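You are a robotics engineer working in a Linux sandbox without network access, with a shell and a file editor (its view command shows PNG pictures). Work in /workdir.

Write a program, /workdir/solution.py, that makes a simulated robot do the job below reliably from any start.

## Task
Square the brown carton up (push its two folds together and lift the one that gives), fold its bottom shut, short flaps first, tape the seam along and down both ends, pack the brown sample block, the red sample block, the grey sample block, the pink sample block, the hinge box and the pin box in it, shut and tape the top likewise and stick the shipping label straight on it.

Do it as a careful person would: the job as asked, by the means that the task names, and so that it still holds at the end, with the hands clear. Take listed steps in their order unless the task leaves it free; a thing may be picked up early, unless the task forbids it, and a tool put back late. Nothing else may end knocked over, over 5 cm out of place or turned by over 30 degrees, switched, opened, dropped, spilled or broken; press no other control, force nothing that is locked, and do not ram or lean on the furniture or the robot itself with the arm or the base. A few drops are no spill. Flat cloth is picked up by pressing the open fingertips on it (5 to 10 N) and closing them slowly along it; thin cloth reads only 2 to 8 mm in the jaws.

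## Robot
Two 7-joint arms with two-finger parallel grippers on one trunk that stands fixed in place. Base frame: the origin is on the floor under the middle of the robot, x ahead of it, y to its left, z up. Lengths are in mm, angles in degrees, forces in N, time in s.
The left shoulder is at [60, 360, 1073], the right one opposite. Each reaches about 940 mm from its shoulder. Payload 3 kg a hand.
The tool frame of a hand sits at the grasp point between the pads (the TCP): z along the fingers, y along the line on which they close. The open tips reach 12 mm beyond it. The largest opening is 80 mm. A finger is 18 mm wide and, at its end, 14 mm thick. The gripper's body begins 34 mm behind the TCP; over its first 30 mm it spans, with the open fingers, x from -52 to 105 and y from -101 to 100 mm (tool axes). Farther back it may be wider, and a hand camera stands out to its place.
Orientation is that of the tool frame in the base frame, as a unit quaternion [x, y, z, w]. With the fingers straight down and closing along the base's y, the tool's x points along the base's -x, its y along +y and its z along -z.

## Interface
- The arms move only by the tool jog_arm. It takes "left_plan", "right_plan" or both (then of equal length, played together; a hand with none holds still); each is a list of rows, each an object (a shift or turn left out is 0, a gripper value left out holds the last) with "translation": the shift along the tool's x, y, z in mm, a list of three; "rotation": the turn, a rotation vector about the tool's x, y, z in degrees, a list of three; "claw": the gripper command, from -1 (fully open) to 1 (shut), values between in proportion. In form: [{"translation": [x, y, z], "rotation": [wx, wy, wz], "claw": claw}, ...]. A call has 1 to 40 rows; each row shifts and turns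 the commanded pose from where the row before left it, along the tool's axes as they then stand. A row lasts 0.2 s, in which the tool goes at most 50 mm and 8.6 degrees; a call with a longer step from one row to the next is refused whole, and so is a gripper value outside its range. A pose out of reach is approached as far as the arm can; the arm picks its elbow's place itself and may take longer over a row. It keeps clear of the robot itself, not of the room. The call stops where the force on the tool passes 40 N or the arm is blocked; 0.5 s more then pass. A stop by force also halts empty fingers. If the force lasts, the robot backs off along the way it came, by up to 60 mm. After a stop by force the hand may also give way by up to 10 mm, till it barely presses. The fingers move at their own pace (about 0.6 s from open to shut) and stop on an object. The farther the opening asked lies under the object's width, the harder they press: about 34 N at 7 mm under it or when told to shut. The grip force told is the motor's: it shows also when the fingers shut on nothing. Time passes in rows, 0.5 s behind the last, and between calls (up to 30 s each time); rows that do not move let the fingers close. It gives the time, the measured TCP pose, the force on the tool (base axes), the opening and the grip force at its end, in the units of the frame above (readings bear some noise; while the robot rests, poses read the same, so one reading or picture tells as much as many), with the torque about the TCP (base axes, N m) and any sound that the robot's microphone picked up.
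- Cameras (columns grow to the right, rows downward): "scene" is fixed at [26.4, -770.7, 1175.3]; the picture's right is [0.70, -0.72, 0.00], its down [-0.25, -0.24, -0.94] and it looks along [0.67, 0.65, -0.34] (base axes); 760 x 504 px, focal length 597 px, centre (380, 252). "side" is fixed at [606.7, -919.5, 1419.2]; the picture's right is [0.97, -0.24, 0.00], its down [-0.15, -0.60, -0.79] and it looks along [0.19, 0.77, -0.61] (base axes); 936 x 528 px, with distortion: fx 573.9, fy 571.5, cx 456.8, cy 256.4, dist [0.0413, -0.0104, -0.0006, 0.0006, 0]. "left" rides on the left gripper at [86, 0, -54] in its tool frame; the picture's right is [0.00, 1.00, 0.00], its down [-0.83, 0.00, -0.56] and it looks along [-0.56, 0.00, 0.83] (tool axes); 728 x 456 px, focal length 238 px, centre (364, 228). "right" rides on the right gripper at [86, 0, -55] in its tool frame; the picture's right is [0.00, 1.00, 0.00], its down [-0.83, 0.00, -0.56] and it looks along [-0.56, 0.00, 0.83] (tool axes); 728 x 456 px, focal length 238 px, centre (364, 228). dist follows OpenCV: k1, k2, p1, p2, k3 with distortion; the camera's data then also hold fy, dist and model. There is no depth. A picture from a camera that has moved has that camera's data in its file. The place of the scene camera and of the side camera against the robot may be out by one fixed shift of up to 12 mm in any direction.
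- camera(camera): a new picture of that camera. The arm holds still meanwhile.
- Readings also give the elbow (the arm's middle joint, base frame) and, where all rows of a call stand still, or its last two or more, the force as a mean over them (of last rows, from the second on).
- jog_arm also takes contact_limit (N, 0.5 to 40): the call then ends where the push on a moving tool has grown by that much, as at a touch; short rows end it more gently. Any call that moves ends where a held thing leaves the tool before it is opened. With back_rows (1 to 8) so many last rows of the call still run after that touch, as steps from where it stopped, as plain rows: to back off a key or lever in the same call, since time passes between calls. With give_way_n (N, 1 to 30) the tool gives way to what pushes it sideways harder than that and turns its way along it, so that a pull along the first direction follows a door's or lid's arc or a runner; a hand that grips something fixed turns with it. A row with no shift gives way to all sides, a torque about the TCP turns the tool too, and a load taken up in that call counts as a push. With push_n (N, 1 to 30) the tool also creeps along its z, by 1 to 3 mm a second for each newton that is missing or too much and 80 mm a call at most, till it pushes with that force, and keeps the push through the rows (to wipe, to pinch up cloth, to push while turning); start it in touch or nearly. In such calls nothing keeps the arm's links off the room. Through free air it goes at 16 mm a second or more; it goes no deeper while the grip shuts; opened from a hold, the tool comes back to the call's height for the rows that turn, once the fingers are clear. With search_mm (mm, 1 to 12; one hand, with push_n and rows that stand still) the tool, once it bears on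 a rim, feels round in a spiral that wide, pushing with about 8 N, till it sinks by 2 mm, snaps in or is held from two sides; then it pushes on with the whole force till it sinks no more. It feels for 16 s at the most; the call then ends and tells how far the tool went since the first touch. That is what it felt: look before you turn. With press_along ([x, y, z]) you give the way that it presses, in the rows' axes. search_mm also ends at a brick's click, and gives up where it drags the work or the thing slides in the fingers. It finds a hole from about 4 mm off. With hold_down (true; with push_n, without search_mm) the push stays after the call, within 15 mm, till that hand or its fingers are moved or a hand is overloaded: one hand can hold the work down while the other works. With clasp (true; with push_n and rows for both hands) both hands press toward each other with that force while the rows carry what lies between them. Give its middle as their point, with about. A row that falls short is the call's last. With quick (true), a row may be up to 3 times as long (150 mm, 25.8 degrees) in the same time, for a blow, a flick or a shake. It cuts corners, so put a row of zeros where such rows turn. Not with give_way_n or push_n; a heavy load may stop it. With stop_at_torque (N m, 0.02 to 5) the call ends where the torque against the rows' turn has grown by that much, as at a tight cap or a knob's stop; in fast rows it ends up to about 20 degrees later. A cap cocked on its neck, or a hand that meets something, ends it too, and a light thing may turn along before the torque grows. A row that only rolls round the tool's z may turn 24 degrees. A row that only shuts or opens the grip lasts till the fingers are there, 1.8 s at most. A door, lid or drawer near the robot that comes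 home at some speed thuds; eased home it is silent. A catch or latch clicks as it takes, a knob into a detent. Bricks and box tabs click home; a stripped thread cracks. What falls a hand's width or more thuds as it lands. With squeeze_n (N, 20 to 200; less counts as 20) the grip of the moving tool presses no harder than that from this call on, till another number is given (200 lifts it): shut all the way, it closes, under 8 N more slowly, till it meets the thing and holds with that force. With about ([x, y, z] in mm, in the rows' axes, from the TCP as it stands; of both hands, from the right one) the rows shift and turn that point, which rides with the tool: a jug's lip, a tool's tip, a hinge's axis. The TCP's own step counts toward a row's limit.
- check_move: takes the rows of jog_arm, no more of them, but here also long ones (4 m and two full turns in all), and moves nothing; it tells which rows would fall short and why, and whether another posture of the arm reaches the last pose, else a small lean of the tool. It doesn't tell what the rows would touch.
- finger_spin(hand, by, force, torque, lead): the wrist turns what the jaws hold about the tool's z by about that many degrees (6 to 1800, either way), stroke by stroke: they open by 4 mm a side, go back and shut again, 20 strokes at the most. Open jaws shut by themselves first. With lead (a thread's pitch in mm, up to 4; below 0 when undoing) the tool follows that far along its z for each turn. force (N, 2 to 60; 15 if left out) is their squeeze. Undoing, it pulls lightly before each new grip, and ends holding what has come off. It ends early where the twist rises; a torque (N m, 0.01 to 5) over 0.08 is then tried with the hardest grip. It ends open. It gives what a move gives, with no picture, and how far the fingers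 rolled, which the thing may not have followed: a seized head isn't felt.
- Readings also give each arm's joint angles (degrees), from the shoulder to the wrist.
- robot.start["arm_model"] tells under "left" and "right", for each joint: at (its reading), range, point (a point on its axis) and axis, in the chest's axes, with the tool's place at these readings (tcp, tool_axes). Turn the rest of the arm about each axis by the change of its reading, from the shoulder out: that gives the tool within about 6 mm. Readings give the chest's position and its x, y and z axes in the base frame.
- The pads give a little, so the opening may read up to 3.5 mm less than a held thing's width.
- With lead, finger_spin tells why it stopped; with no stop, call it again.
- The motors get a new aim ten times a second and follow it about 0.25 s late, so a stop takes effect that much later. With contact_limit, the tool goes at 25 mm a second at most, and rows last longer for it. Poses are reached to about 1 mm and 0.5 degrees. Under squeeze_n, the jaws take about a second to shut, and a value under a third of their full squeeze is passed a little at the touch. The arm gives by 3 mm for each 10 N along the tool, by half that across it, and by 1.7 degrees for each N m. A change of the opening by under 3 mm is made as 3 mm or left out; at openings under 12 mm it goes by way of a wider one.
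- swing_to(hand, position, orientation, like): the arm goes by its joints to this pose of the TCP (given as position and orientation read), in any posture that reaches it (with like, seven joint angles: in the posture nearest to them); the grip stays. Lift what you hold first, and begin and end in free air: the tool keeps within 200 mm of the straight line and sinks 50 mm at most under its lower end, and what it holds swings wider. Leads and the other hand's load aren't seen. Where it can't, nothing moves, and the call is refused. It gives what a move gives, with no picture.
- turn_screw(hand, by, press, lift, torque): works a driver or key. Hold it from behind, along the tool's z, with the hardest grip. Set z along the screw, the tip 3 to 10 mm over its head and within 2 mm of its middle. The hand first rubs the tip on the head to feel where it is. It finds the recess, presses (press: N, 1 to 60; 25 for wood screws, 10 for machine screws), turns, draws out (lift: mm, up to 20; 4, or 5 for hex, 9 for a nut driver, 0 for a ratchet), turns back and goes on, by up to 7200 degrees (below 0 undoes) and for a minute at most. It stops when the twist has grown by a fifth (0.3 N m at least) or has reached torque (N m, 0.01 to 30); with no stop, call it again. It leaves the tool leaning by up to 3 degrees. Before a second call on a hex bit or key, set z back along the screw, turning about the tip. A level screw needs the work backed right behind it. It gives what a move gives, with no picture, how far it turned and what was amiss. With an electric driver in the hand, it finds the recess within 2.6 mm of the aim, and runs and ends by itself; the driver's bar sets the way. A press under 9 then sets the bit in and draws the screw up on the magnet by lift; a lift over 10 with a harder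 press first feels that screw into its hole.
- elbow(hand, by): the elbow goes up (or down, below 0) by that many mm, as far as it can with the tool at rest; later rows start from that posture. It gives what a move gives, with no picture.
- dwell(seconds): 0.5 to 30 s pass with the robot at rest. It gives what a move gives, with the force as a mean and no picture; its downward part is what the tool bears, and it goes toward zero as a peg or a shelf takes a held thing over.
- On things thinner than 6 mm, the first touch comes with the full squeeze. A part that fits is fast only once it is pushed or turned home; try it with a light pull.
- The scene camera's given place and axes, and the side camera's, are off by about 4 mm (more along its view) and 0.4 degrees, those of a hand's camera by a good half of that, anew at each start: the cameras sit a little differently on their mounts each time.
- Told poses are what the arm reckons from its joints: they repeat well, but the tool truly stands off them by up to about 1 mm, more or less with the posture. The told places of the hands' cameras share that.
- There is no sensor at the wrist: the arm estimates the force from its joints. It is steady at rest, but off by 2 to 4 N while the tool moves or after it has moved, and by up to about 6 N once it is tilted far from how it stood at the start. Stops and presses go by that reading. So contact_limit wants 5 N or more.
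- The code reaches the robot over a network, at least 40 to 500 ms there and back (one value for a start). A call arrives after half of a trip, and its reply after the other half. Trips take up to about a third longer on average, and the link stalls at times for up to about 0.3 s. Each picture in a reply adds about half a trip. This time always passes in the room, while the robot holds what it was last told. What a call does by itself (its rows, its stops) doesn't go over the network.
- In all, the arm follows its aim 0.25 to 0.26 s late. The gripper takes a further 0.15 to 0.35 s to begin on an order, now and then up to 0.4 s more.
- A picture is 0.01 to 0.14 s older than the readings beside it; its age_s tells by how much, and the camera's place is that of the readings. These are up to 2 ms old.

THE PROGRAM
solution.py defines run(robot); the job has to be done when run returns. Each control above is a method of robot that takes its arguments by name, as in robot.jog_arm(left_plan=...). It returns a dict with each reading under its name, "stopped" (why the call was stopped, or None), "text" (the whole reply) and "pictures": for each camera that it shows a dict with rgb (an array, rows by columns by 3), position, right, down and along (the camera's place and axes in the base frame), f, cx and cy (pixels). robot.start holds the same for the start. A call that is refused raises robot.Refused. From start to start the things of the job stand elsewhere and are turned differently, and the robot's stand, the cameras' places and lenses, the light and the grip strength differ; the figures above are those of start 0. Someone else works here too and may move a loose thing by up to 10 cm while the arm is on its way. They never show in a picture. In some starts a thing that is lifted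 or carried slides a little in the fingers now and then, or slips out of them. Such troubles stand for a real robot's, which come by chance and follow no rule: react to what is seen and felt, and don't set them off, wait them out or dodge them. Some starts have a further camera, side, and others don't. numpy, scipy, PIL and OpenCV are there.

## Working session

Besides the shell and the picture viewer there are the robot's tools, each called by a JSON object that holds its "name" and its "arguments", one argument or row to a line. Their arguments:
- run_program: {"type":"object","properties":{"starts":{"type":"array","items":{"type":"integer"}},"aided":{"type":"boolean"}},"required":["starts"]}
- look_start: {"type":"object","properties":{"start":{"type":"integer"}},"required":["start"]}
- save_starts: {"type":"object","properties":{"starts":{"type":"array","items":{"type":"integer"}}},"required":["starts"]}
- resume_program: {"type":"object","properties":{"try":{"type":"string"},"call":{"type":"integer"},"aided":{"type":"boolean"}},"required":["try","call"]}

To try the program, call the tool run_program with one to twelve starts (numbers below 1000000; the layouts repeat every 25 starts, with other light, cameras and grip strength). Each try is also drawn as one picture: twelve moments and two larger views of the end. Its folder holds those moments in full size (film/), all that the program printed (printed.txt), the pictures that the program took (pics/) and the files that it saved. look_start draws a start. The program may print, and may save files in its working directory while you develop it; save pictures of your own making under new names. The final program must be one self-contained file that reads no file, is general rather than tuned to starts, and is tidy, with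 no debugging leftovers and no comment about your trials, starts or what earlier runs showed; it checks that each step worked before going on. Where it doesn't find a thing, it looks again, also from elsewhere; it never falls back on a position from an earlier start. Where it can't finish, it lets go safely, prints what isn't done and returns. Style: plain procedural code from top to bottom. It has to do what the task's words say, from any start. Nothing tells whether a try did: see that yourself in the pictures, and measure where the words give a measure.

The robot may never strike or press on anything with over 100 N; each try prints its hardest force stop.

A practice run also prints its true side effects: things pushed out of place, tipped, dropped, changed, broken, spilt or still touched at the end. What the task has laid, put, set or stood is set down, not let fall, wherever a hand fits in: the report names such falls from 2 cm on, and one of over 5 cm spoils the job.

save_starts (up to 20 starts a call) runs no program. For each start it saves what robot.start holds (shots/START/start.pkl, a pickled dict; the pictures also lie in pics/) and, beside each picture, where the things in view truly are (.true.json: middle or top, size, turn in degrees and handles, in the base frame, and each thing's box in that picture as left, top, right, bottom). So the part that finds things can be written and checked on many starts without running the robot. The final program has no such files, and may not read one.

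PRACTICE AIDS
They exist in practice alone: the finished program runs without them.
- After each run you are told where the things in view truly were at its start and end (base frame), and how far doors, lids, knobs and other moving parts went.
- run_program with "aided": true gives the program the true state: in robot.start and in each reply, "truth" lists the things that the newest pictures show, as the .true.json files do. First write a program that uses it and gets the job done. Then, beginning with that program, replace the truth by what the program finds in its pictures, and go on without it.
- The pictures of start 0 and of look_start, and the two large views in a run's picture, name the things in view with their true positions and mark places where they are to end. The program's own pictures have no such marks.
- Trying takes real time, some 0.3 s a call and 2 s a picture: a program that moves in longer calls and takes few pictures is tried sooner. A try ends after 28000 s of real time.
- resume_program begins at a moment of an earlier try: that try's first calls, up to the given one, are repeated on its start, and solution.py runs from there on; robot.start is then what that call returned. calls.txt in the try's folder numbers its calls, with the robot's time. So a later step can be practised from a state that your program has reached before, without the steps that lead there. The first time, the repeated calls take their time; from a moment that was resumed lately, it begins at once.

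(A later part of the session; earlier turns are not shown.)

View /tmp/m.png

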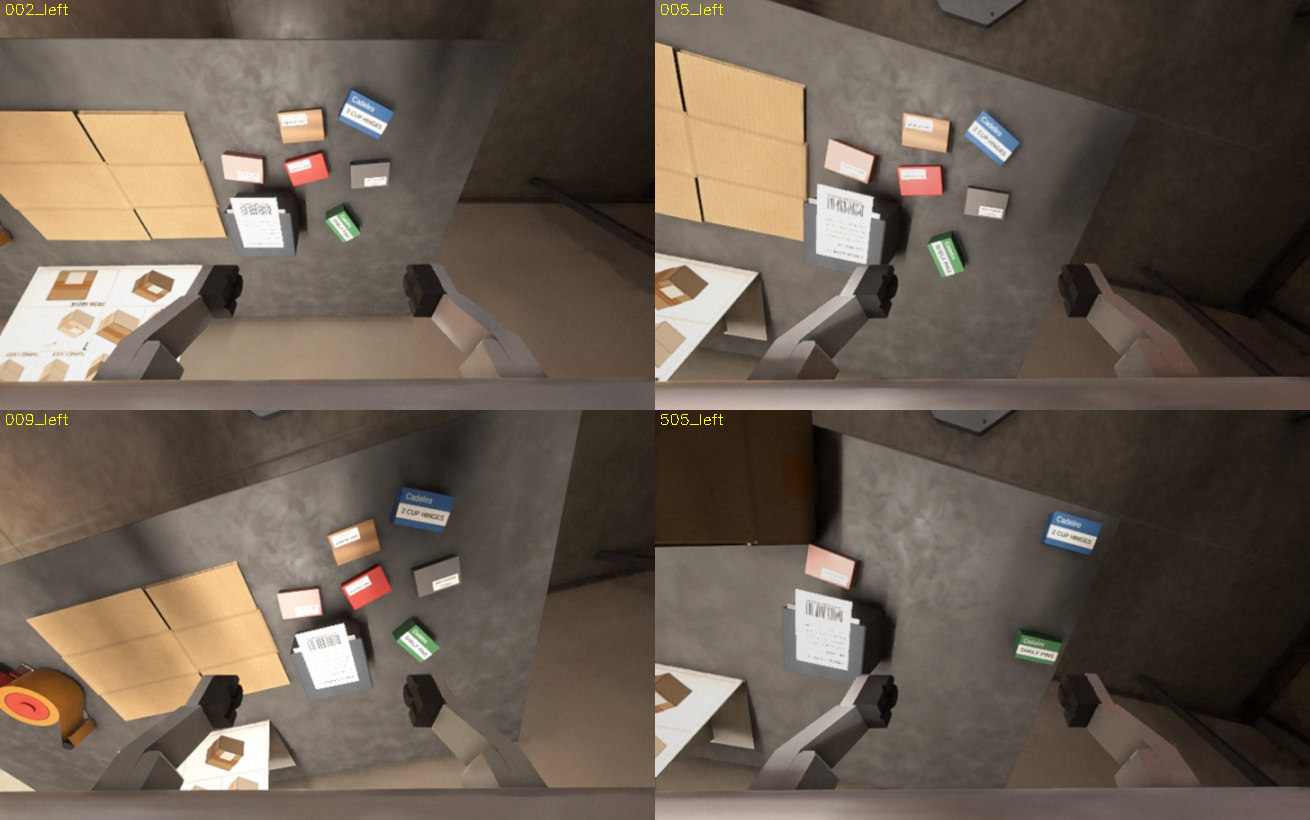

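```bash
cd /workdir && wc -l src/* && cat src/c_see.py
```

```text
   76 src/a_base.py
  255 src/b_arm.py
  327 src/c_see.py
   57 src/d_survey.py
  148 src/e_gun.py
  223 src/f_items.py
  128 src/g_square.py
   87 src/h_flaps.py
  165 src/i_tape.py
   66 src/j_turn.py
   48 src/k_pack.py
  111 src/l_label.py
   71 src/m_run.py
 1762 total

# ---------------------------------------------------------------- seeing

AXES = ("right", "down", "along")
MOUNT = {"position": vec(85.6, 0, -54), "right": Y, "down": vec(-0.827, 0, -0.562), "along": vec(-0.562, 0, 0.827)}


def project(pic, points):
    rays = np.asarray(points, float) - pic["position"]
    depth = np.maximum(rays @ pic["along"], 5.0)
    column = pic["cx"] + pic["f"] * (rays @ pic["right"]) / depth
    row = pic["cy"] + pic["f"] * (rays @ pic["down"]) / depth
    return np.stack([column, row], -1) - 0.5


def silhouette(pic, parts, window=None, zoom=1.0):
    """The picture of some convex parts, as a mask over a window (left, top, width, height)."""
    left, top, width, height = window or (0, 0) + pic["rgb"].shape[1::-1]
    mask = np.zeros((round(height * zoom), round(width * zoom)), np.uint8)
    for part in parts:
        corners = (np.clip(project(pic, part), -2000, 3000) - (left, top) + 0.5) * zoom - 0.5
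        cv2.fillConvexPoly(mask, cv2.convexHull(np.round(corners * 16).astype(np.int32)), 255, cv2.LINE_8, 4)
    return mask


def from_above(pic, image, z, area, step):
    """The image laid onto the level plane z; rows run along x and columns along y."""
    xs, ys = np.meshgrid(np.arange(area[0], area[1], step), np.arange(area[2], area[3], step), indexing="ij")
    pixels = project(pic, np.stack([xs, ys, np.full(xs.shape, z)], -1)).astype(np.float32)
    return cv2.remap(image, pixels[..., 0], pixels[..., 1], cv2.INTER_LINEAR)


def prepare(pic, hand, opening):
    """Adds to a hand's picture which pixels are free of the hand, and its colours against the table's."""
    pic = dict(pic, **{key: np.array(pic[key], float) for key in MOUNT})
    turn = np.column_stack([pic[key] for key in AXES]) @ np.array([MOUNT[key] for key in AXES])
    pic["position"] += turn @ state.get((hand, "mount error"), np.zeros(3))
    parts = [cuboid((-32, -101, -45), (32, 101, -32))]
    for s in (1, -1):
        parts.append(cuboid((-11, s * (opening / 2 - 3), -14), (11, s * (opening / 2 + 17), 14)))
        parts.append(cuboid((-12, s * (opening / 2 - 3), -36), (12, s * (opening / 2 + 30), -10)))
    pic["free"] = (silhouette(dict(pic, **MOUNT), parts) == 0).astype(np.float32)
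    logs = np.log(cv2.GaussianBlur(pic["rgb"].astype(np.float32), (0, 0), 0.6) + 4)
    if (hand, "grey") not in state:
        area = (TABLE_FRONT + 10, 880, -800, 300)
        samples = from_above(pic, logs, TABLE, area, 4)[from_above(pic, pic["free"], TABLE, area, 4) > 0.99]
        state[hand, "grey"] = np.median(samples[np.ptp(samples, axis=1) < 0.35], axis=0)
    logs = logs - state[hand, "grey"]
    unclipped = ramp(pic["rgb"].min(-1).astype(np.float32), 250, 200)
    pic["red"], pic["blue"] = ((logs[..., k] - logs[..., 1]) * unclipped for k in (0, 2))
    pic["light"] = logs.mean(-1)
    return pic


def mount_error(pics):
    """How far a camera sits off its mount, from where the black pads of the open fingers show in its pictures."""
    def pads(shift):
        return [cuboid((-8.2, s * 39.9, -3.7), (8.2, s * 49.0, 11.1)) - shift for s in (1, -1)]

    light = np.max([pic["light"] for pic in pics], axis=0)
    pic = dict(pics[0], free=np.ones_like(light), **MOUNT)
    black = np.percentile(light[silhouette(pic, pads(0)) > 0], 40)
    shift, quality = fit(pads, (0, 0, 0), (5, 5, 5), [(pic, ramp(light, black + 0.5, black + 0.2))], (8, 4, 2))
    return shift if quality > 0.6 else np.zeros(3)


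def ramp(values, zero, one):
    return np.clip((values - zero) / (one - zero), 0, 1).astype(np.float32)


def colour_mask(pic, colour):
    """How much each pixel looks like that colour, from 0 to 1."""
    red, blue, light = pic["red"], pic["blue"], pic["light"]
    if colour == "brown":
        return ramp(red - blue, 0.2, 0.42) * ramp(blue, -0.08, -0.18) * ramp(red, -0.05, 0.05) * ramp(red + blue, 0.45, 0.25)
    if colour == "red":
        return ramp(red, 0.25, 0.5) * ramp(red + blue, 0.2, 0.4)
    if colour == "pink":
        return ramp(red + blue, 0.03, 0.12) * ramp(red, 0.55, 0.4) * ramp(red, 0.03, 0.1) * ramp(blue, -0.25, -0.15)
    if colour == "blue":
        return ramp(blue - red, 0.25, 0.5) * ramp(blue, 0.0, 0.15)
    if colour == "green":
        return ramp(-red - blue, 0.2, 0.45)
    small = cv2.resize(light, None, fx=0.25, fy=0.25, interpolation=cv2.INTER_AREA)
    around = cv2.medianBlur(np.uint8(np.clip(128 + 50 * small, 0, 255)), 55)
    lighter = light - cv2.resize((around.astype(np.float32) - 128) / 50, light.shape[::-1])
    return ramp(np.hypot(red, blue), 0.2, 0.1) * ramp(lighter, 0.5, 0.8)


def fit(shape, guess, spread, views, blurs=(8, 4, 2, 1)):
    """Bends the parameters of shape till its silhouette covers the masks of views, [(picture, mask), ...].

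    Gives the parameters, and the share of the outline that the masks bear out.
    """
    guess, spread = np.array(guess, float), np.array(spread, float)
    values = guess.copy()
    for blur in blurs:
        zoom, frames = min(1.0, 2.0 / blur), []
        for pic, mask in views:
            corners = project(pic, np.vstack(shape(values)))
            low = np.clip(corners.min(0) - 5 * blur - 10, 0, np.subtract(mask.shape[::-1], 32)).astype(int)
            size = (np.clip(corners.max(0) + 5 * blur + 10, low + 32, mask.shape[::-1]).astype(int) - low) // 16 * 16
            crop = np.s_[low[1]:low[1] + size[1], low[0]:low[0] + size[0]]
            seen, free = (cv2.resize(image[crop], None, fx=zoom, fy=zoom, interpolation=cv2.INTER_AREA)
                          for image in (mask, pic["free"]))
            frames.append((pic, (*low, *size), seen, free))

        def misses(trial):
            parts, out = shape(trial), []
            for pic, window, seen, free in frames:
                drawn = cv2.resize(silhouette(pic, parts, window, 3 * zoom), seen.shape[::-1], interpolation=cv2.INTER_AREA)
                out.append(cv2.GaussianBlur((drawn / np.float32(255) - seen) * free, (0, 0), blur * zoom).ravel())
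            return np.concatenate(out)

        size = 0.05 * blur
        for _ in range(8):
            slopes = np.array([misses(values + d) - misses(values - d) for d in np.diag(spread * size)]) / (2 * size)
            weight = 0.5 * np.eye(len(values))
            change = np.linalg.solve(slopes @ slopes.T + weight, weight @ ((guess - values) / spread) - slopes @ misses(values))
            values += change * spread
            if np.abs(change).max() < 0.01 * blur:
                break
    good = total = 0
    for pic, mask in views:
        drawn = cv2.blur(silhouette(pic, shape(values)), (7, 7))
        for band, wanted in (((drawn > 190) & (drawn < 255), mask > 0.5), ((drawn > 0) & (drawn < 65), mask < 0.5)):
            good += (band * wanted * pic["free"]).sum()
            total += (band * pic["free"]).sum()
    return values, 2 * good / max(total, 60) - 1


def search(layers, area, step, yaws):
    """Where a pattern of rectangles fits best: (score, x, y, yaw).

    layers pairs each picture from above with its rectangles (weight, x0, x1, y0, y1).
    """
    reach = max(np.hypot(np.abs(box[1:3]).max(), np.abs(box[3:]).max()) for _, boxes in layers for box in boxes)
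    half = int(reach / step) + 1
    xs, ys = np.mgrid[-half:half + 1, -half:half + 1] * step
    best = (-9.0, 0, 0, 0)
    for yaw in yaws:
        u, v = xs * cos(yaw) + ys * sin(yaw), ys * cos(yaw) - xs * sin(yaw)
        score = 0
        for image, boxes in layers:
            kernel = np.zeros(u.shape, np.float32)
            for weight, x0, x1, y0, y1 in boxes:
                inside = ramp(np.minimum(u - x0, x1 - u), -step / 2, step / 2) * ramp(np.minimum(v - y0, y1 - v), -step / 2, step / 2)
                kernel += weight * inside / inside.sum()
            score = score + cv2.filter2D(image, -1, kernel, borderType=cv2.BORDER_CONSTANT)
        i, j = np.unravel_index(score.argmax(), score.shape)
        best = max(best, (float(score[i, j]), area[0] + i * step, area[2] + j * step, yaw))
    return best


# ---------------------------------------------------------------- the things of the job

BLOCK, SMALL_BOX = (70, 48, 22), (72, 45, 32)
ITEMS = {"brown sample block": ("brown", BLOCK), "red sample block": ("red", BLOCK),
         "grey sample block": ("grey", BLOCK), "pink sample block": ("pink", BLOCK),
         "hinge box": ("blue", SMALL_BOX), "pin box": ("green", SMALL_BOX)}
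ITEM_AREA = (510, 980, -260, 500)


def flat_shape(values):
    """The flat carton by the middle of its outline; its folds run along its x."""
    return placed([cuboid((-50.5, -204.5, 9), (50.5, 204.5, 11)), cuboid((-135.5, -201, 9), (135.5, 201, 11))], *values)


def see_flat_carton(pic):
    mask = colour_mask(pic, "brown")
    area = (470, 1000, -800, 150)
    top = from_above(pic, (2 * mask - 1) * pic["free"], TABLE + 12, area, 6)
    _, *guess = search([(top, [(2, -136, 136, -205, 205), (-1, -156, 156, -225, 225)])], area, 6, range(-45, 46, 5))
    return fit(flat_shape, guess, (10, 10, 3), [(pic, mask)], (4, 2, 1))


def item_bounds(name):
    length, width, height = ITEMS[name][1]
    return (-length / 2, -width / 2, 0), (length / 2, width / 2, height)


def outline(x0, x1, y0, y1):
    """Rectangles for search that tell how much lighter it is just inside this outline than just outside."""
    bands = ((2, x0, x1, y0, y1), (-1, x0 + 4, x1 - 4, y0 + 4, y1 - 4), (-1, x0 - 4, x1 + 4, y0 - 4, y1 + 4))
    band = 8 * (x1 - x0 + y1 - y0)
    return [(weight * (u1 - u0) * (v1 - v0) / band, u0, u1, v0, v1) for weight, u0, u1, v0, v1 in bands]


def see_grey_block(pic, area, step, yaws):
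    """Finds the grey block by its edges and those of its sticker, since its colour hardly differs from the table's."""
    images = pic["light"], cv2.erode(pic["free"], np.ones((7, 7))), ramp(np.hypot(pic["red"], pic["blue"]), 0.08, 0.16)
    light, free, tinted = (from_above(pic, image, TABLE + BLOCK[2], area, step) for image in images)
    edges = np.tanh((light - cv2.GaussianBlur(light, (0, 0), 4 / step)) / 0.04) * free
    layers = [(edges, outline(-34, 34, -23, 23) + outline(-11, 29, -19.5, -3.5)), (tinted, [(-2, -31, 31, 0, 20)])]
    score, *values = search(layers, area, step, yaws)
    return vec(*values), float(ramp(np.array(score), 1.25, 2.05))


def see_item_near(pic, name, guess):
    """Fits an item that lies about at guess."""
    colour, (length, width, height) = ITEMS[name]
    x, y, yaw = guess
    if colour == "grey":
        return see_grey_block(pic, (x - 60, x + 60, y - 60, y + 60), 1, yaw + np.add.outer((0, 180), np.arange(-15, 16, 1.5)).ravel())
    top = cuboid((-length / 2 - 3, 1 - width / 2, height), (length / 2 + 3, width / 2 - 3, height))
    sticker = silhouette(pic, placed([top], *guess)) / np.float32(255) * ramp(np.hypot(pic["red"], pic["blue"]), 0.3, 0.2)
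    mask = np.maximum(colour_mask(pic, colour), sticker * ramp(pic["light"], 0.1, 0.4))
    return fit(lambda values: placed([cuboid(*item_bounds(name))], *values), guess, (8, 8, 12), [(pic, mask)], (4, 2, 1))


def see_item(pic, name, area):
    """Finds an item by its colour and its white sticker."""
    colour, (length, width, height) = ITEMS[name]
    a, b = length / 2, width / 2
    pic = dict(pic, free=pic["free"] * (silhouette(pic, feeder_shape(state["label"])) == 0))
    if colour == "grey":
        return see_item_near(pic, name, see_grey_block(pic, area, 2, range(0, 360, 6))[0])
    images = colour_mask(pic, colour), ramp(pic["light"], 0, 2)
    body, bright = (from_above(pic, image * pic["free"], TABLE + height, area, 3) for image in images)
    around = (-3, -a - 16, a + 16, -b - 16, b + 16)
    if height == BLOCK[2]:
        layers = [(body, [(1, -a, a, -4, b), (1, -a, -9, -b, b), (1, -a, a, -b, b), around]),
                  (bright, [(1, -8, 30, -18, -5), (-0.5, -a, a, 0, b), (-0.5, -a, -12, -b, b)])]
    else:
        layers = [(body, [(1.5, -a, a, 6, b), (1.5, -a, a, -b, -14), around]),
                  (bright, [(1, -a, a, -12, 4), (-0.5, -a, a, 6, b), (-0.5, -a, a, -b, -14)])]
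    score, *guess = search(layers, area, 3, range(0, 360, 15))
    values, quality = see_item_near(pic, name, guess)
    return values, quality if score > 1 else 0


def gun_shape(values, on_back):
    """The red parts of the tape gun, by the middle of its handle; x runs toward the roller.

    When it lies on its back, its side plate hides most of the roll's hub.
    """
    if on_back:
        hub = disc((130, -27, 51), 36)
        return placed([cuboid((-59, -12, 9), (71, 10, 37)), hub[hub[:, 1] < -37]], *values)
    return placed([cuboid((-59, -10, 15), (71, 12, 43)), disc((130, 27, 53), 36)], *values)


def see_gun(pic):
    """Finds the tape gun: x, y, yaw and whether it lies on its back."""
    mask = colour_mask(pic, "red")
    area = (500, 1000, -1000, -380)
    top = from_above(pic, (2 * mask - 1) * pic["free"], TABLE + 45, area, 4)
    handle = [(1.5, -62, 62, -11, 11), (-1.5, -80, 62, -35, 35)]
    hubs = ([(1, 104, 156, 1, 53)], [(0.5, 112, 148, -60, -40), (-0.5, 104, 156, -30, 10)])
    (score, *guess), on_back = max((search([(top, handle + hub)], area, 4, range(-174, 181, 6)), k) for k, hub in enumerate(hubs))
    values, quality = fit(lambda values: gun_shape(values, on_back), guess, (8, 8, 4), [(pic, mask)], (4, 2, 1))
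    return vec(*values, on_back), quality if score > 1.5 else 0


def feeder_shape(values):
    """The feeder under the label at values, and the label's free end."""
    return placed([cuboid((-35, -62, 0), (87, 62, 77)), cuboid((-60, -41, 70), (0, 41, 77))], *values)


def see_label(pic, height=75, area=(700, 1050, -300, 300)):
    """Finds the label at that height over the table: on its feeder, unless told otherwise."""
    def shape(values, margin=0):
        return placed([cuboid((margin - 57, margin - 38, height), (57 - margin, 38 - margin, height))], *values)

    mask = cv2.morphologyEx(colour_mask(pic, "white"), cv2.MORPH_CLOSE, np.ones((5, 5)))
    top = from_above(pic, (2 * mask - 1) * pic["free"], TABLE + height, area, 4)
    score, *guess = search([(top, [(2, -57, 57, -38, 38), (-2, -72, 72, -53, 53)])], area, 4, range(-84, 91, 6))
    inside = silhouette(pic, shape(guess, 7)) / np.float32(255)
    values, quality = fit(shape, guess, (8, 8, 6), [(pic, np.maximum(mask, inside))], (2, 1))
    return values, quality if score > 1.1 else 0


def see_table_end(pic):
    """The y at which the table ends on the left."""
    area = (TABLE_FRONT + 10, 900, 270, 560)
    top = from_above(pic, np.dstack([pic["light"], 3 * pic["blue"]]), TABLE, area, 2)
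    edges = np.median(np.abs(top[:, 2:] - top[:, :-2]).sum(-1), axis=0)
    return area[2] + 2 * int(np.argmax(edges > 0.5 * edges.max()))


def carton_parts(shear, upper, lower):
    """The panels of the carton, stood on end about the middle of its walls, with its length along y.

    upper and lower are the angles of the near, far, left and right flaps: 0 in line with the wall, 90 shut.
    """
    side, normal = vec(sin(shear), -cos(shear), 0), vec(cos(shear), sin(shear), 0)
    walls = ((-85 * side, Y, -X), (85 * side, Y, X), (120 * Y, side, normal), (-120 * Y, side, -normal))
    parts = []
    for i, (middle, along, out) in enumerate(walls):
        wall, flap, hinge = (121, 119, 51) if i < 2 else (86, 80, 47)
        parts.append(middle + cuboid((-wall, 0, -hinge), (wall, 3.5, hinge)) @ [along, out, Z])
        for end, angle in ((Z, upper[i]), (-Z, lower[i])):
            axes = [along, out * cos(angle) + end * sin(angle), end * cos(angle) - out * sin(angle)]
            parts.append(middle + hinge * end + cuboid((-flap, 0, 0), (flap, 3.5, 85)) @ axes)
    return parts


OPEN, SHUT = (0, 0, 0, 0), (90, 90, 90, 90)


def carton_pose(values, lying, lower):
    """The middle of the carton's walls, and its axes; a lying carton has its upper end toward the robot."""
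    x, y, yaw, shear = values[:4]
    if lying:
        return vec(x, y, TABLE + 3.5 + 85 * sin(shear)), rot(Z, yaw) @ rot(Y, -90)
    return vec(x, y, TABLE + (52.5 if lower == SHUT else 137)), rot(Z, yaw)


def carton_shape(values, lower, lying=False):
    middle, turn = carton_pose(values, lying, lower)
    return [part @ turn.T + middle for part in carton_parts(values[3], values[4:], lower)]


def see_carton(pics, guess, upper, lower, lying=False):
    """Fits the opened carton: x, y, yaw, shear and the angles of its upper flaps."""
    def refine(values, blurs):
        return fit(lambda values: carton_shape(values, lower, lying), values, (10, 10, 4, 6, 6, 6, 6, 6), views, blurs)

    views = [(pic, colour_mask(pic, "brown")) for pic in pics]
    rough, _ = fit(lambda place: carton_shape([*place, guess[3], *upper], lower, lying), guess[:3], (20, 20, 8), views, (32, 16, 8))
    values, quality = refine([*rough, guess[3], *upper], (8, 4, 2, 1))
    if upper[2] > upper[0]:
        for short_flaps in ((0, 90), (90, 0), (0, 0)):
            other, other_quality = refine([*values[:6], *short_flaps], (2,))
            if other_quality > quality + 0.02:
                values, quality = other, other_quality
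    return values, quality
```

```bash
cd /workdir && cat src/d_survey.py src/f_items.py
```

```text
# ---------------------------------------------------------------- looking over the table

def survey():
    """Finds how the cameras sit on their mounts, and where everything lies."""
    pics = {hand: [] for hand in HANDS}
    for left, right in (((646, 130, 1060, 0, 0), (620, -400, 1100, 0, 0)),
                        ((690, 190, 1030, 15, 15), (690, -560, 1050, 15, -15)),
                        ((670, 40, 1030, 8, -15), (690, -340, 1060, 18, 5))):
        travel(*((vec(x, y, z), rot(Z, yaw) @ rot(Y, pitch) @ DOWN, 80) for x, y, z, pitch, yaw in (left, right)))
        for hand in HANDS:
            pics[hand].append(note(state["robot"].camera(camera=hand))["pictures"][hand])
    for hand in HANDS:
        state[hand, "mount error"] = mount_error([prepare(pic, hand, 80) for pic in pics[hand]])
        pics[hand] = [prepare(pic, hand, 80) for pic in pics[hand]]
    state["label"] = best_of(see_label, pics["left"], "the label")
    state["table end"] = np.median([see_table_end(pic) for pic in pics["left"]])
    state["gun"] = best_of(see_gun, pics["right"], "the tape gun")
    state["carton"] = best_of(see_flat_carton, pics["right"][::-1], "the carton")
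    state["items"] = {name: best_of(lambda pic: see_item(pic, name, ITEM_AREA), pics["left"], "the " + name) for name in ITEMS}


def best_of(see, pics, what):
    """What see finds in the picture that shows it best."""
    best, best_quality = None, 0.5
    for pic in pics:
        values, quality = see(pic)
        if quality > best_quality:
            best, best_quality = values, quality
        if best_quality > 0.9:
            break
    if best is None:
        raise Trouble(what + " was not found")
    return best


def find_carton(guess, upper, lower, lying=False):
    """Looks at the opened carton from both sides, and notes where it is and in what shape."""
    guesses = [vec(*guess[:4])]
    for lift, reach in ((0, 0), (70, -60), (30, 60)):
        middle, turn = carton_pose(guess, lying, lower)
        target = middle + (0 if lying else 25) * Z
        height = middle[2] + (300 if lying else 290) + lift
        travel(*(facing(hand, vec(600 + reach, middle[1] + 330 * SIDE[hand], height), target) for hand in HANDS))
        state["views"] = [look(hand) for hand in HANDS]
        for start in guesses:
            values, quality = see_carton(state["views"], start, upper, lower, lying)
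            if quality > 0.55:
                state["carton"], state["shape"] = values, (upper, lower, lying)
                return values
        guesses = [vec(*values[:2], guess[2] + yaw, guess[3]) for yaw in (0, 30, -30)]
    raise Trouble("the carton was not found")


def carton_is_at(place, slack=20):
    values = state["carton"]
    return np.linalg.norm(values[:2] - place[:2]) < slack and abs(values[2] - place[2]) < 7


# ---------------------------------------------------------------- handling the items

PACKING_PLACE = vec(608, -175, 0)
FLAT_BOUNDS, OPEN_BOUNDS = ((-136, -205, 0), (136, 205, 12)), ((-92, -127, 0), (92, 127, 192))
OFF_MIDDLE = 15.5
OVER_FLAPS = 990


def item_points(name, place):
    return placed([lattice(*item_bounds(name))], *place)[0]


def obstacles(name, carton):
    """What stands round an item, each as (place, lower corner, upper corner)."""
    others = [(place, *item_bounds(other)) for other, place in state["items"].items() if other != name]
    return others + [(state["label"], (-35, -62, 0), (87, 62, 77)), (state["label"], (-60, -41, 70), (0, 41, 77)), carton]


def clearance(points, boxes):
    gaps = []
    for place, low, high in boxes:
        local = (points - vec(*place[:2], TABLE)) @ rot(Z, place[2])
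        gaps.append(np.linalg.norm(np.maximum(np.maximum(low - local, local - high), 0), axis=1).min())
    return min(gaps)


def hand_room(pose, boxes):
    """How far the left hand keeps off the boxes in that pose and above it; 0 if the arm can't take it."""
    points = hand_points(*pose)
    room = clearance(np.vstack([points, points + 40 * Z]), boxes)
    fits = room > 3.5 and points[:, 2].min() > TABLE + 4 and all(reachable("left", shifted(pose, lift * Z)) for lift in (0, 110))
    return room if fits else 0


def item_grip(name, place, turn):
    """The left hand's open grip on the item at place, turned against it by turn.

    Only the grips across its width, with turn 0 or 180, fit into the carton.
    """
    length, width, height = ITEMS[name][1]
    axes, lengthwise = rot(Z, place[2] + turn), bool(turn % 180)
    position = vec(*place[:2], TABLE + 12 + 0.5 * height) - (0 if lengthwise else OFF_MIDDLE) * axes[:, 0]
    return position, axes @ DOWN, 80 if lengthwise else width + 14


def best_grip(name, place, boxes, turns=(0, 180, 90, 270)):
    """The turn of the grip that suits best, or None if none has room."""
    rooms = {turn: hand_room(item_grip(name, place, turn), boxes) for turn in turns}
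    turn = max(turns, key=lambda turn: rooms[turn] * (0.01 if turn % 180 else 1))
    return turn if rooms[turn] else None


def on_table(points):
    return points[:, 0].min() > TABLE_FRONT + 10 and points[:, 1].max() < state["table end"] - 10


def free_place(name, turn, boxes, keep_off=None):
    """The nearest place out of the carton's way where the item can be put down and, if possible, be taken for packing."""
    here = state["items"][name][:2]
    spots = [vec(x, y) for x in range(580, 830, 15) for y in range(30, 420, 15) if np.linalg.norm(here - (x, y)) > 10]
    spots.sort(key=lambda spot: np.linalg.norm(spot - here) + 2 * max(np.linalg.norm(spot - shoulder("left")[:2]) - 720, 0))
    if keep_off is not None:
        spots = [spot for spot in spots if np.linalg.norm(spot - keep_off) > max(140, np.linalg.norm(here - keep_off) + 40)]
    later = boxes[:-1] + [(PACKING_PLACE, *OPEN_BOUNDS)]
    for margin, room in ((32, 8), (24, 6), (12, 3), (8, -1)):
        for place in (vec(*spot, yaw) for spot in spots for yaw in (90, 0, 270, 180)):
            points = item_points(name, place)
            if (on_table(points) and clearance(points, boxes) > margin and hand_room(item_grip(name, place, turn), boxes) > margin / 4
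                    and max(hand_room(item_grip(name, place, turn), later) for turn in (0, 180)) > room):
                return place
    return None


def touches_on(name):
    """Poses in which both fingertips, or one of the open fingers, rest on the middle of the item."""
    top = vec(*state["items"][name][:2], TABLE + ITEMS[name][1][2])
    for aside, width in ((0, 16), (46, 80), (-46, 80)):
        for pitch in (0, -14, 20, 40):
            for turn in (rot(Z, yaw) @ rot(Y, pitch) @ DOWN for yaw in range(0, 360, 20)):
                yield top + aside * turn[:, 1] + (12 * cos(pitch) + 9 * abs(sin(pitch))) * Z, turn, width


def best_drag(name, boxes):
    """A pose of the fingertips on the item and a shift that brings it where it can be gripped, or None."""
    place = state["items"][name]
    points = item_points(name, place)
    rooms = [(hand_room(touch, boxes), touch) for touch in touches_on(name)]
    touches = [touch for room, touch in sorted(rooms, key=lambda pair: -min(pair[0], 10)) if room][:24]
    least = min(5, clearance(points, boxes) - 1)
    for length in range(20, 215, 15) if touches else ():
        for shift in (length * vec(cos(heading), sin(heading), 0) for heading in range(0, 360, 15)):
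            steps = np.linspace(0 * shift, shift, length // 15 + 2)
            if not on_table(points + shift) or clearance(np.vstack([points + step for step in steps]), boxes) <= max(least, 0):
                continue
            if max(hand_room(item_grip(name, place + shift, turn), boxes) for turn in (0, 180, 90, 270)) > 8:
                for touch in touches:
                    if all(hand_room(shifted(touch, step, touch[2]), boxes) for step in steps[:0:-1]):
                        return touch, shift
    return None


def find_items(names):
    """Looks over the table again for these items."""
    missing = list(names)
    for x, y, pitch, yaw in ((670, 110, 8, 0), (690, 220, 15, 15), (670, 20, 8, -15), (600, 120, 0, 0)):
        rise("left", OVER_FLAPS)
        travel(left=(vec(x, y, 1030), rot(Z, yaw) @ rot(Y, pitch) @ DOWN, 80))
        pic = look("left")
        for name in list(missing):
            place, quality = see_item(pic, name, ITEM_AREA)
            if quality > 0.6:
                state["items"][name] = place
                missing.remove(name)
        if not missing:
            return
    raise Trouble(f"the {missing[0]} was not found")


def lies_at(seen, place, slack):
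    return np.linalg.norm(seen[:2] - place[:2]) < slack and abs(wrap(seen[2] - place[2], 180)) < slack


def approach_item(name, pose, height):
    """Comes down over the item and looks. Tells whether it still lies there, and else finds all items anew."""
    place = state["items"][name]
    for seen_from_afar in (False, True):
        travel(left=raised("left", (*pose[:2], 80), height))
        move(left=shifted(pose, 90 * Z))
        settle("left")
        seen, quality = see_item_near(look("left"), name, place)
        if quality > 0.5 and lies_at(seen, place, 10):
            state["items"][name] = vec(*seen[:2], place[2] + wrap(seen[2] - place[2], 180))
            return True
        if seen_from_afar:
            return True
        find_items(state["items"])
        if not lies_at(state["items"][name], place, 4):
            return False
        state["items"][name] = place


def holds_item(name, turn):
    return abs(opening("left") + 1 - ITEMS[name][1][0 if turn % 180 else 1]) < 4


def set_item_down(hold, height, lowest=TABLE):
    """Sets the held item down by feel, at about the pose hold but not under lowest, lets go and rises to height."""
    move(left=shifted(hold, max(16, lowest + 8 - hold[0][2]) * Z), speed=120)
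    settle("left")
    move(left=shifted(hold, max(-5, lowest - hold[0][2]) * Z), contact_limit=6, speed=20)
    grip("left", hold[2])
    state["left", "load"] = None
    move(left=shifted(aim("left"), 30 * Z), speed=80)
    rise("left", height)


def bring_item(name, turn, goal, height):
    """Picks the item up and brings it over the pose goal, at height. Tells whether it is then in the hand."""
    if not approach_item(name, item_grip(name, state["items"][name], turn), height):
        return False
    hold = item_grip(name, state["items"][name], turn)
    move(left=[shifted(hold, 60 * Z, hold[2]), shifted(hold, 28 * Z)], speed=120)
    if not move(left=hold, contact_limit=7):
        grip("left", 0, squeeze_n=20)
        state["left", "load"] = hold
        move(left=shifted(hold, 15 * Z), speed=40)
        if not holds_item(name, turn):
            set_item_down(hold, height)
        rise("left", height)
        if holds_item(name, turn) and state["left", "load"]:
            travel(left=raised("left", goal[:2], height))
            settle("left")
            if holds_item(name, turn):
                return True
    state["left", "load"] = None
    find_items(state["items"])
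    return False


def carry_item(name, turn, place, height):
    goal = item_grip(name, place, turn)
    if bring_item(name, turn, goal, height):
        set_item_down(goal, height)
        state["items"][name] = place


def drag_item(name, touch, shift, height):
    planned = state["items"][name]
    if approach_item(name, touch, height):
        touch = shifted(touch, vec(*(state["items"][name] - planned)[:2], 0), touch[2])
        grip("left", touch[2], squeeze_n=200)
        move(left=shifted(touch, 12 * Z), speed=100)
        move(left=shifted(touch, -6 * Z), contact_limit=6, speed=20)
        move(left=[shifted(aim("left"), -1.5 * Z), shifted(aim("left"), shift - 1.5 * Z)], speed=50)
        rise("left", height)
        state["items"][name] = state["items"][name] + shift


def make_room(name, carton, height):
    """Takes one step toward a good place for the item: carries it there, drags it free, or moves a neighbour off."""
    here = state["items"][name][:2]
    for other in sorted(state["items"], key=lambda other: np.linalg.norm(state["items"][other][:2] - here)):
        boxes = obstacles(other, carton)
        turn = best_grip(other, state["items"][other], boxes)
        place = None if turn is None else free_place(other, turn, boxes, None if other == name else here)
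        if place is not None:
            return carry_item(other, turn, place, height)
        drag = turn is None and best_drag(other, boxes)
        if drag:
            return drag_item(other, *drag, height)
    raise Trouble(f"there is no room to get at the {name}")


def clear_carton_area():
    """Moves the items that lie where the carton is to be worked on."""
    for _ in range(16):
        in_the_way = [name for name, place in state["items"].items() if item_points(name, place)[:, 1].min() < -22]
        if not in_the_way:
            return
        make_room(min(in_the_way, key=lambda name: state["items"][name][0]), (state["carton"], *FLAT_BOUNDS), 880)
    raise Trouble("the table could not be cleared for the carton")
```

```bash
cd /workdir && cat src/a_base.py src/b_arm.py
```

```text
"""Erects a flat carton, tapes its bottom, packs it, tapes its top and labels it.

Lengths are in mm, angles in degrees. A pose is a pair (position, rotation matrix) in the base frame.
"""
import re

import cv2
import numpy as np
from scipy.spatial.transform import Rotation

X, Y, Z = np.eye(3)
DOWN = np.diag([-1.0, 1.0, -1.0])
HANDS = ("left", "right")
SIDE = {"left": 1, "right": -1}

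TABLE = 740.0
TABLE_FRONT = 535.0

state = {}


class Trouble(Exception):
    """A step that could not be done."""


# ---------------------------------------------------------------- geometry

def vec(*values):
    return np.array(values, float)


def unit(v):
    return np.asarray(v, float) / np.linalg.norm(v)


def sin(angle):
    return np.sin(np.radians(angle))


def cos(angle):
    return np.cos(np.radians(angle))


def wrap(angle, period=360):
    return (angle + period / 2) % period - period / 2


def rot(axis, angle):
    return Rotation.from_rotvec(unit(axis) * np.radians(angle)).as_matrix()


def tool(z, x):
    """The rotation of a hand whose fingers point along z and whose camera stands out toward x."""
    z = unit(z)
    x = unit(x - z * np.dot(x, z))
    return np.column_stack([x, np.cross(z, x), z])


def cuboid(low, high):
    return np.array([[x, y, z] for x in (low[0], high[0]) for y in (low[1], high[1]) for z in (low[2], high[2])], float)


def lattice(low, high, step=13):
    grid = np.meshgrid(*(np.linspace(a, b, int(np.ceil(abs(b - a) / step)) + 1) for a, b in zip(low, high)))
    return np.stack(grid, -1).reshape(-1, 3)


def disc(centre, radius):
    angles = np.arange(0, 360, 12)
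    return np.asarray(centre, float) + radius * np.column_stack([cos(angles), sin(angles), 0 * angles])


def placed(parts, x, y, yaw, z=TABLE):
    turn = rot(Z, yaw)
    return [part @ turn.T + vec(x, y, z) for part in parts]


# ---------------------------------------------------------------- the arms

LINKS = ((0, 333, 0), (0, 0, -90), (0, 316, 90), (82.5, 0, 90), (-82.5, 384, -90), (0, 0, 90), (88, 0, 90))
LOWEST = vec(-164, -99, -164, -174, -164, 1, -164)
HIGHEST = vec(164, 99, 164, -6, 164, 213, 164)
REST = {"left": (vec(560, 150, 1100), DOWN), "right": (vec(540, -600, 1100), DOWN)}


def shoulder(hand):
    return vec(60, 360 * SIDE[hand], 1073)


def link_angles(hand, readings):
    s = -SIDE[hand]
    return vec(s, 1, s, -1, s, -1, s) * readings + vec(0, 0, 0, 0, 0, 180, 45 * s)


def tool_pose(hand, angles):
    position, turn = shoulder(hand) - 333 * Z, np.eye(3)
    for (offset, length, twist), angle in zip(LINKS, angles):
        position = position + offset * turn[:, 0]
        turn = turn @ rot(X, twist) @ rot(Z, angle)
        position = position + length * turn[:, 2]
    return position + 207 * turn[:, 2], turn @ rot(Z, 180 + 45 * SIDE[hand])


def postures(hand, pose):
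    """All sets of link angles that reach the pose, for every second degree of the last joint."""
    def back(turn, angles):
        return turn @ Rotation.from_rotvec(-np.nan_to_num(angles)[:, None] * Z).as_matrix()

    position, turn = pose[:2]
    quarter = rot(X, 90)
    q7 = np.radians(np.arange(-164, 165, 2))
    link6 = back(turn @ rot(Z, -180 - 45 * SIDE[hand]), q7) @ quarter.T
    span = shoulder(hand) - (position - 207 * turn[:, 2] - 88 * link6[:, :, 0])
    span6 = np.einsum("nji,nj->ni", link6, span)
    upper, lower = np.hypot(316, 82.5), np.hypot(384, 82.5)
    found = []
    with np.errstate(invalid="ignore"):
        q4 = np.arccos((upper ** 2 + lower ** 2 - (span ** 2).sum(1)) / (2 * upper * lower))
        q4 += np.arctan2(316, 82.5) + np.arctan2(384, 82.5) - 2 * np.pi
        across = 82.5 - 82.5 * np.cos(q4) - 316 * np.sin(q4)
        bend = np.arccos((82.5 * np.sin(q4) - 316 * np.cos(q4) - 384) / np.hypot(span6[:, 0], span6[:, 1]))
        for wrist in (1, -1):
            q6 = (np.arctan2(span6[:, 0], span6[:, 1]) + wrist * bend) % (2 * np.pi)
            link5 = back(link6, q6) @ quarter.T
            span5 = np.einsum("nji,nj->ni", link5, span)
            q5 = np.arctan2(-span5[:, 1] / across, span5[:, 0] / across)
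            link3 = back(back(link5, q5) @ quarter, q4) @ quarter.T
            for k in (1, -1):
                q1 = np.arctan2(k * link3[:, 1, 2], k * link3[:, 0, 2])
                q2 = k * np.arccos(np.clip(link3[:, 2, 2], -1, 1))
                q3 = np.arctan2(k * link3[:, 2, 1], -k * link3[:, 2, 0])
                found.append(np.degrees(np.column_stack([q1, q2, q3, q4, q5, q6, q7])))
        found = np.vstack(found)
        return found[((found > LOWEST) & (found < HIGHEST)).all(1)]


def joint_room(angles):
    return np.minimum(angles - LOWEST, HIGHEST - angles)


def leeway(hand, pose):
    """How far the joints can keep off their limits in that pose; 0 if it is out of reach."""
    return joint_room(postures(hand, pose)).min(1).max(initial=0)


def reachable(hand, pose):
    """Whether the arm gets there elbow up, with room left in all its joints."""
    found = postures(hand, pose)
    return bool(((joint_room(found).min(1) > 14) & (np.abs(found[:, 2]) < 50) & (np.abs(found[:, 4]) < 90)).any())


def note(reply):
    state["now"].update(reply)
    state["heard"] += " ".join(re.findall(r"heard: (.*)", reply["text"])) + " "
    return reply


def measured(hand):
    now = state["now"]
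    return np.array(now[hand + "_position"], float), Rotation.from_quat(now[hand + "_orientation"]).as_matrix()


def opening(hand):
    return state["now"][hand + "_opening"]


def aim(hand):
    """The pose that the hand was last told to take."""
    return state[hand, "aim"]


def shifted(pose, shift, *width):
    return (pose[0] + shift, pose[1], *width)


def rows_to(start, goal, steps):
    spin = Rotation.from_matrix(start[1].T @ goal[1]).as_rotvec() / steps
    rows = []
    for k in range(steps):
        turn = start[1] @ Rotation.from_rotvec(spin * k).as_matrix()
        rows.append({"translation": (turn.T @ (goal[0] - start[0]) / steps).tolist(), "rotation": np.degrees(spin).tolist()})
        if len(goal) > 2:
            rows[-1]["claw"] = float(np.clip(1 - goal[2] / 40, -1, 1))
    return rows


def move(left=None, right=None, speed=200, turn=40, **options):
    """Leads the hands in step through waypoints (position, rotation[, opening]).

    Gives True if a touch under contact_limit ended the move; any other stop is a Trouble.
    A stop also takes the press off a hand that holds something down, so that hand is then told its pose again.
    """
    paths = {hand: path if isinstance(path, list) else [path] for hand, path in zip(HANDS, (left, right)) if path}
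    count = max(len(path) for path in paths.values())
    paths = {hand: path + path[-1:] * (count - len(path)) for hand, path in paths.items()}
    first = 0
    for _ in range(8):
        rows, waypoint_of_row = {hand: [] for hand in paths}, []
        for i in range(first, count):
            legs = {hand: (path[i - 1] if i > first else aim(hand), path[i]) for hand, path in paths.items()}
            seconds = max(max(np.linalg.norm(b[0] - a[0]) / speed, np.degrees(Rotation.from_matrix(a[1].T @ b[1]).magnitude()) / turn)
                          for a, b in legs.values())
            steps = max(1, int(np.ceil(seconds / 0.2 - 1e-6)))
            waypoint_of_row += [i] * steps
            for hand, (a, b) in legs.items():
                rows[hand] += rows_to(a, b, steps)
        for done in range(0, len(waypoint_of_row), 40):
            reply = note(state["robot"].jog_arm(**{hand + "_plan": rows[hand][done:done + 40] for hand in rows}, **options))
            stop = reply["stopped"] or "".join(re.findall(r".*out of reach.*", reply["text"]))
            if stop:
                break
        else:
            state.update({(hand, "aim"): path[-1][:2] for hand, path in paths.items()})
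            return False
        eased = {hand: aim(hand) for hand in HANDS if hand not in paths and np.linalg.norm(aim(hand)[0] - measured(hand)[0]) > 2}
        state.update({(hand, "aim"): measured(hand) for hand in (HANDS if reply["stopped"] else paths)})
        touched = "as much as was asked" in stop
        if not touched and "held thing left" not in stop:
            raise Trouble(stop)
        if eased:
            move(**eased, speed=30)
        if touched:
            return True
        first = waypoint_of_row[min(done + int(re.search(r"row (\d+)", stop).group(1)), len(waypoint_of_row)) - 1]
    raise Trouble("the move was stopped again and again")


def move_both(steps, **options):
    """Like move, for a list of steps that each hold a waypoint for either hand."""
    return move(*([step[hand] for step in steps] for hand in HANDS), **options)


def settle(*hands):
    """Takes the pose of a hand that rests in free air for the one that it was told, which clears errors that add up."""
    note(state["robot"].dwell(seconds=0.5))
    state.update({(hand, "aim"): measured(hand) for hand in hands})


def grip(hand, width, **options):
    move(**{hand: shifted(aim(hand), 0, width)}, **options)


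def hand_points(position, turn, width):
    """Points all over a hand in that pose."""
    boxes = [((-32, -101, -104), (32, 101, -34)), ((-52, -22, -94), (-32, 22, -34)), ((67, -18, -73), (105, 18, -35)),
             ((-46, -46, -260), (46, 46, -104))]
    for s in (1, -1):
        boxes += [((-9, s * width / 2, -12), (9, s * (width / 2 + 14), 12)), ((-10, s * (width / 2 + 3), -34), (10, s * (width / 2 + 26), -12))]
    return np.vstack([lattice(*box) for box in boxes]) @ turn.T + position


def depth_in_carton(pose):
    """How far a hand in that pose would have to be raised to keep well clear of the opened carton."""
    if not state["shape"]:
        return 0
    values = state["carton"]
    corners, points = (points @ rot(Z, values[2]) for points in (np.vstack(carton_shape(values, *state["shape"][1:])), hand_points(*pose, 80)))
    low, high = corners.min(0) - 20, corners.max(0) + 20
    return (high[2] - points[((points > low) & (points < high)).all(1), 2]).max(initial=0)


def glide(hand, goal, like=None):
    """Waypoints to goal along which all joints turn evenly, to the posture nearest to the present one or to like.

    Where that way would sag or graze the carton, it is raised.
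    """
    start = link_angles(hand, state["now"][hand + "_joint angles"])
    found = postures(hand, goal)
    if not len(found):
        raise Trouble(f"the {hand} arm can't reach {np.round(goal[0])}")
    wanted = start if like is None else like
    cost = ((found - wanted) ** 2).sum(1) + 6 * (np.maximum(0, 30 - joint_room(found)) ** 2).sum(1)
    if like is None:
        cost += 3 * (found[:, [2, 4]] ** 2).sum(1) + 1e6 * (joint_room(found).min(1) < 12)
    change = found[cost.argmin()] - start
    steps = int(max(np.abs(change).max() / 7, np.linalg.norm(goal[0] - aim(hand)[0]) / 36)) + 1
    floor = min(goal[0][2], aim(hand)[0][2])
    way = [tool_pose(hand, start + change * k / steps) for k in range(1, steps)]
    way = [(np.maximum(position, (-np.inf, -np.inf, floor)), turn) for position, turn in way]
    depths, ks = vec(*map(depth_in_carton, way)), np.arange(1, steps)
    lifts = [min((depths - 15 * np.abs(ks - k)).max(), 35 * k, 35 * (steps - k)) for k in ks]
    return [shifted(pose, lift * Z, *goal[2:]) for pose, lift in zip(way, lifts)] + [goal]


def travel(left=None, right=None, like=(None, None), **options):
    """Takes the hands through free air."""
    move(*(goal and glide(hand, goal, posture) for hand, goal, posture in zip(HANDS, (left, right), like)), speed=240, turn=42, **options)


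def raised(hand, pose, z):
    """The pose at height z, drawn toward the shoulder if the arm doesn't reach that far up there."""
    inward = unit(vec(*(shoulder(hand) - pose[0])[:2], 0))
    poses = [(vec(*pose[0][:2], z) + pull * inward, *pose[1:]) for pull in range(0, 121, 10)]
    return next((above for above in poses if leeway(hand, shifted(above, -4 * inward)) > 10), poses[0])


def rise(hand, z, **options):
    start = aim(hand)
    if start[0][2] < z:
        move(**{hand: [raised(hand, start, height) for height in (min(start[0][2] + 110, z), z)]}, **options)


def facing(hand, eye, target):
    """A pose that puts a hand's camera at eye, or as near to it as the arm can, looking at target."""
    for shift in sorted(lattice((-60, -60, 0), (60, 60, 90), 30), key=np.linalg.norm):
        along = unit(target - eye - shift)
        right = unit(np.cross(Z, along))
        turn = np.column_stack([right, np.cross(along, right), along]) @ np.array([unit(MOUNT[key]) for key in AXES])
        pose = eye + shift - turn @ MOUNT["position"], turn
        if leeway(hand, pose) > 20:
            return pose
    raise Trouble(f"the {hand} hand's camera can't be brought to {np.round(eye)}")


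def arm_shape(hand):
    """The fingers, the gripper, the wrist and the forearm, generously."""
    position, turn = measured(hand)
    half = opening(hand) / 2
    parts = [cuboid((-13, s * (half - 4), -36), (13, s * (half + 22), 16)) for s in (1, -1)]
    parts += [cuboid((-36, -105, -108), (36, 105, -30)), cuboid((-56, -26, -100), (109, 26, -30)), cuboid((-60, -60, -290), (60, 60, -100))]
    ball = cuboid((-80, -80, -80), (80, 80, 80))
    return [part @ turn.T + position for part in parts] + [np.vstack([ball + position - 230 * turn[:, 2], ball + state["now"][hand + "_elbow"]])]


def look(hand):
    """A picture from a hand's camera, with the other arm masked out."""
    pic = prepare(note(state["robot"].camera(camera=hand))["pictures"][hand], hand, opening(hand))
    ahead = [part for part in arm_shape(HANDS[hand == "left"]) if ((part - pic["position"]) @ pic["along"]).min() > 10]
    pic["free"] *= silhouette(pic, ahead) == 0
    return pic
```

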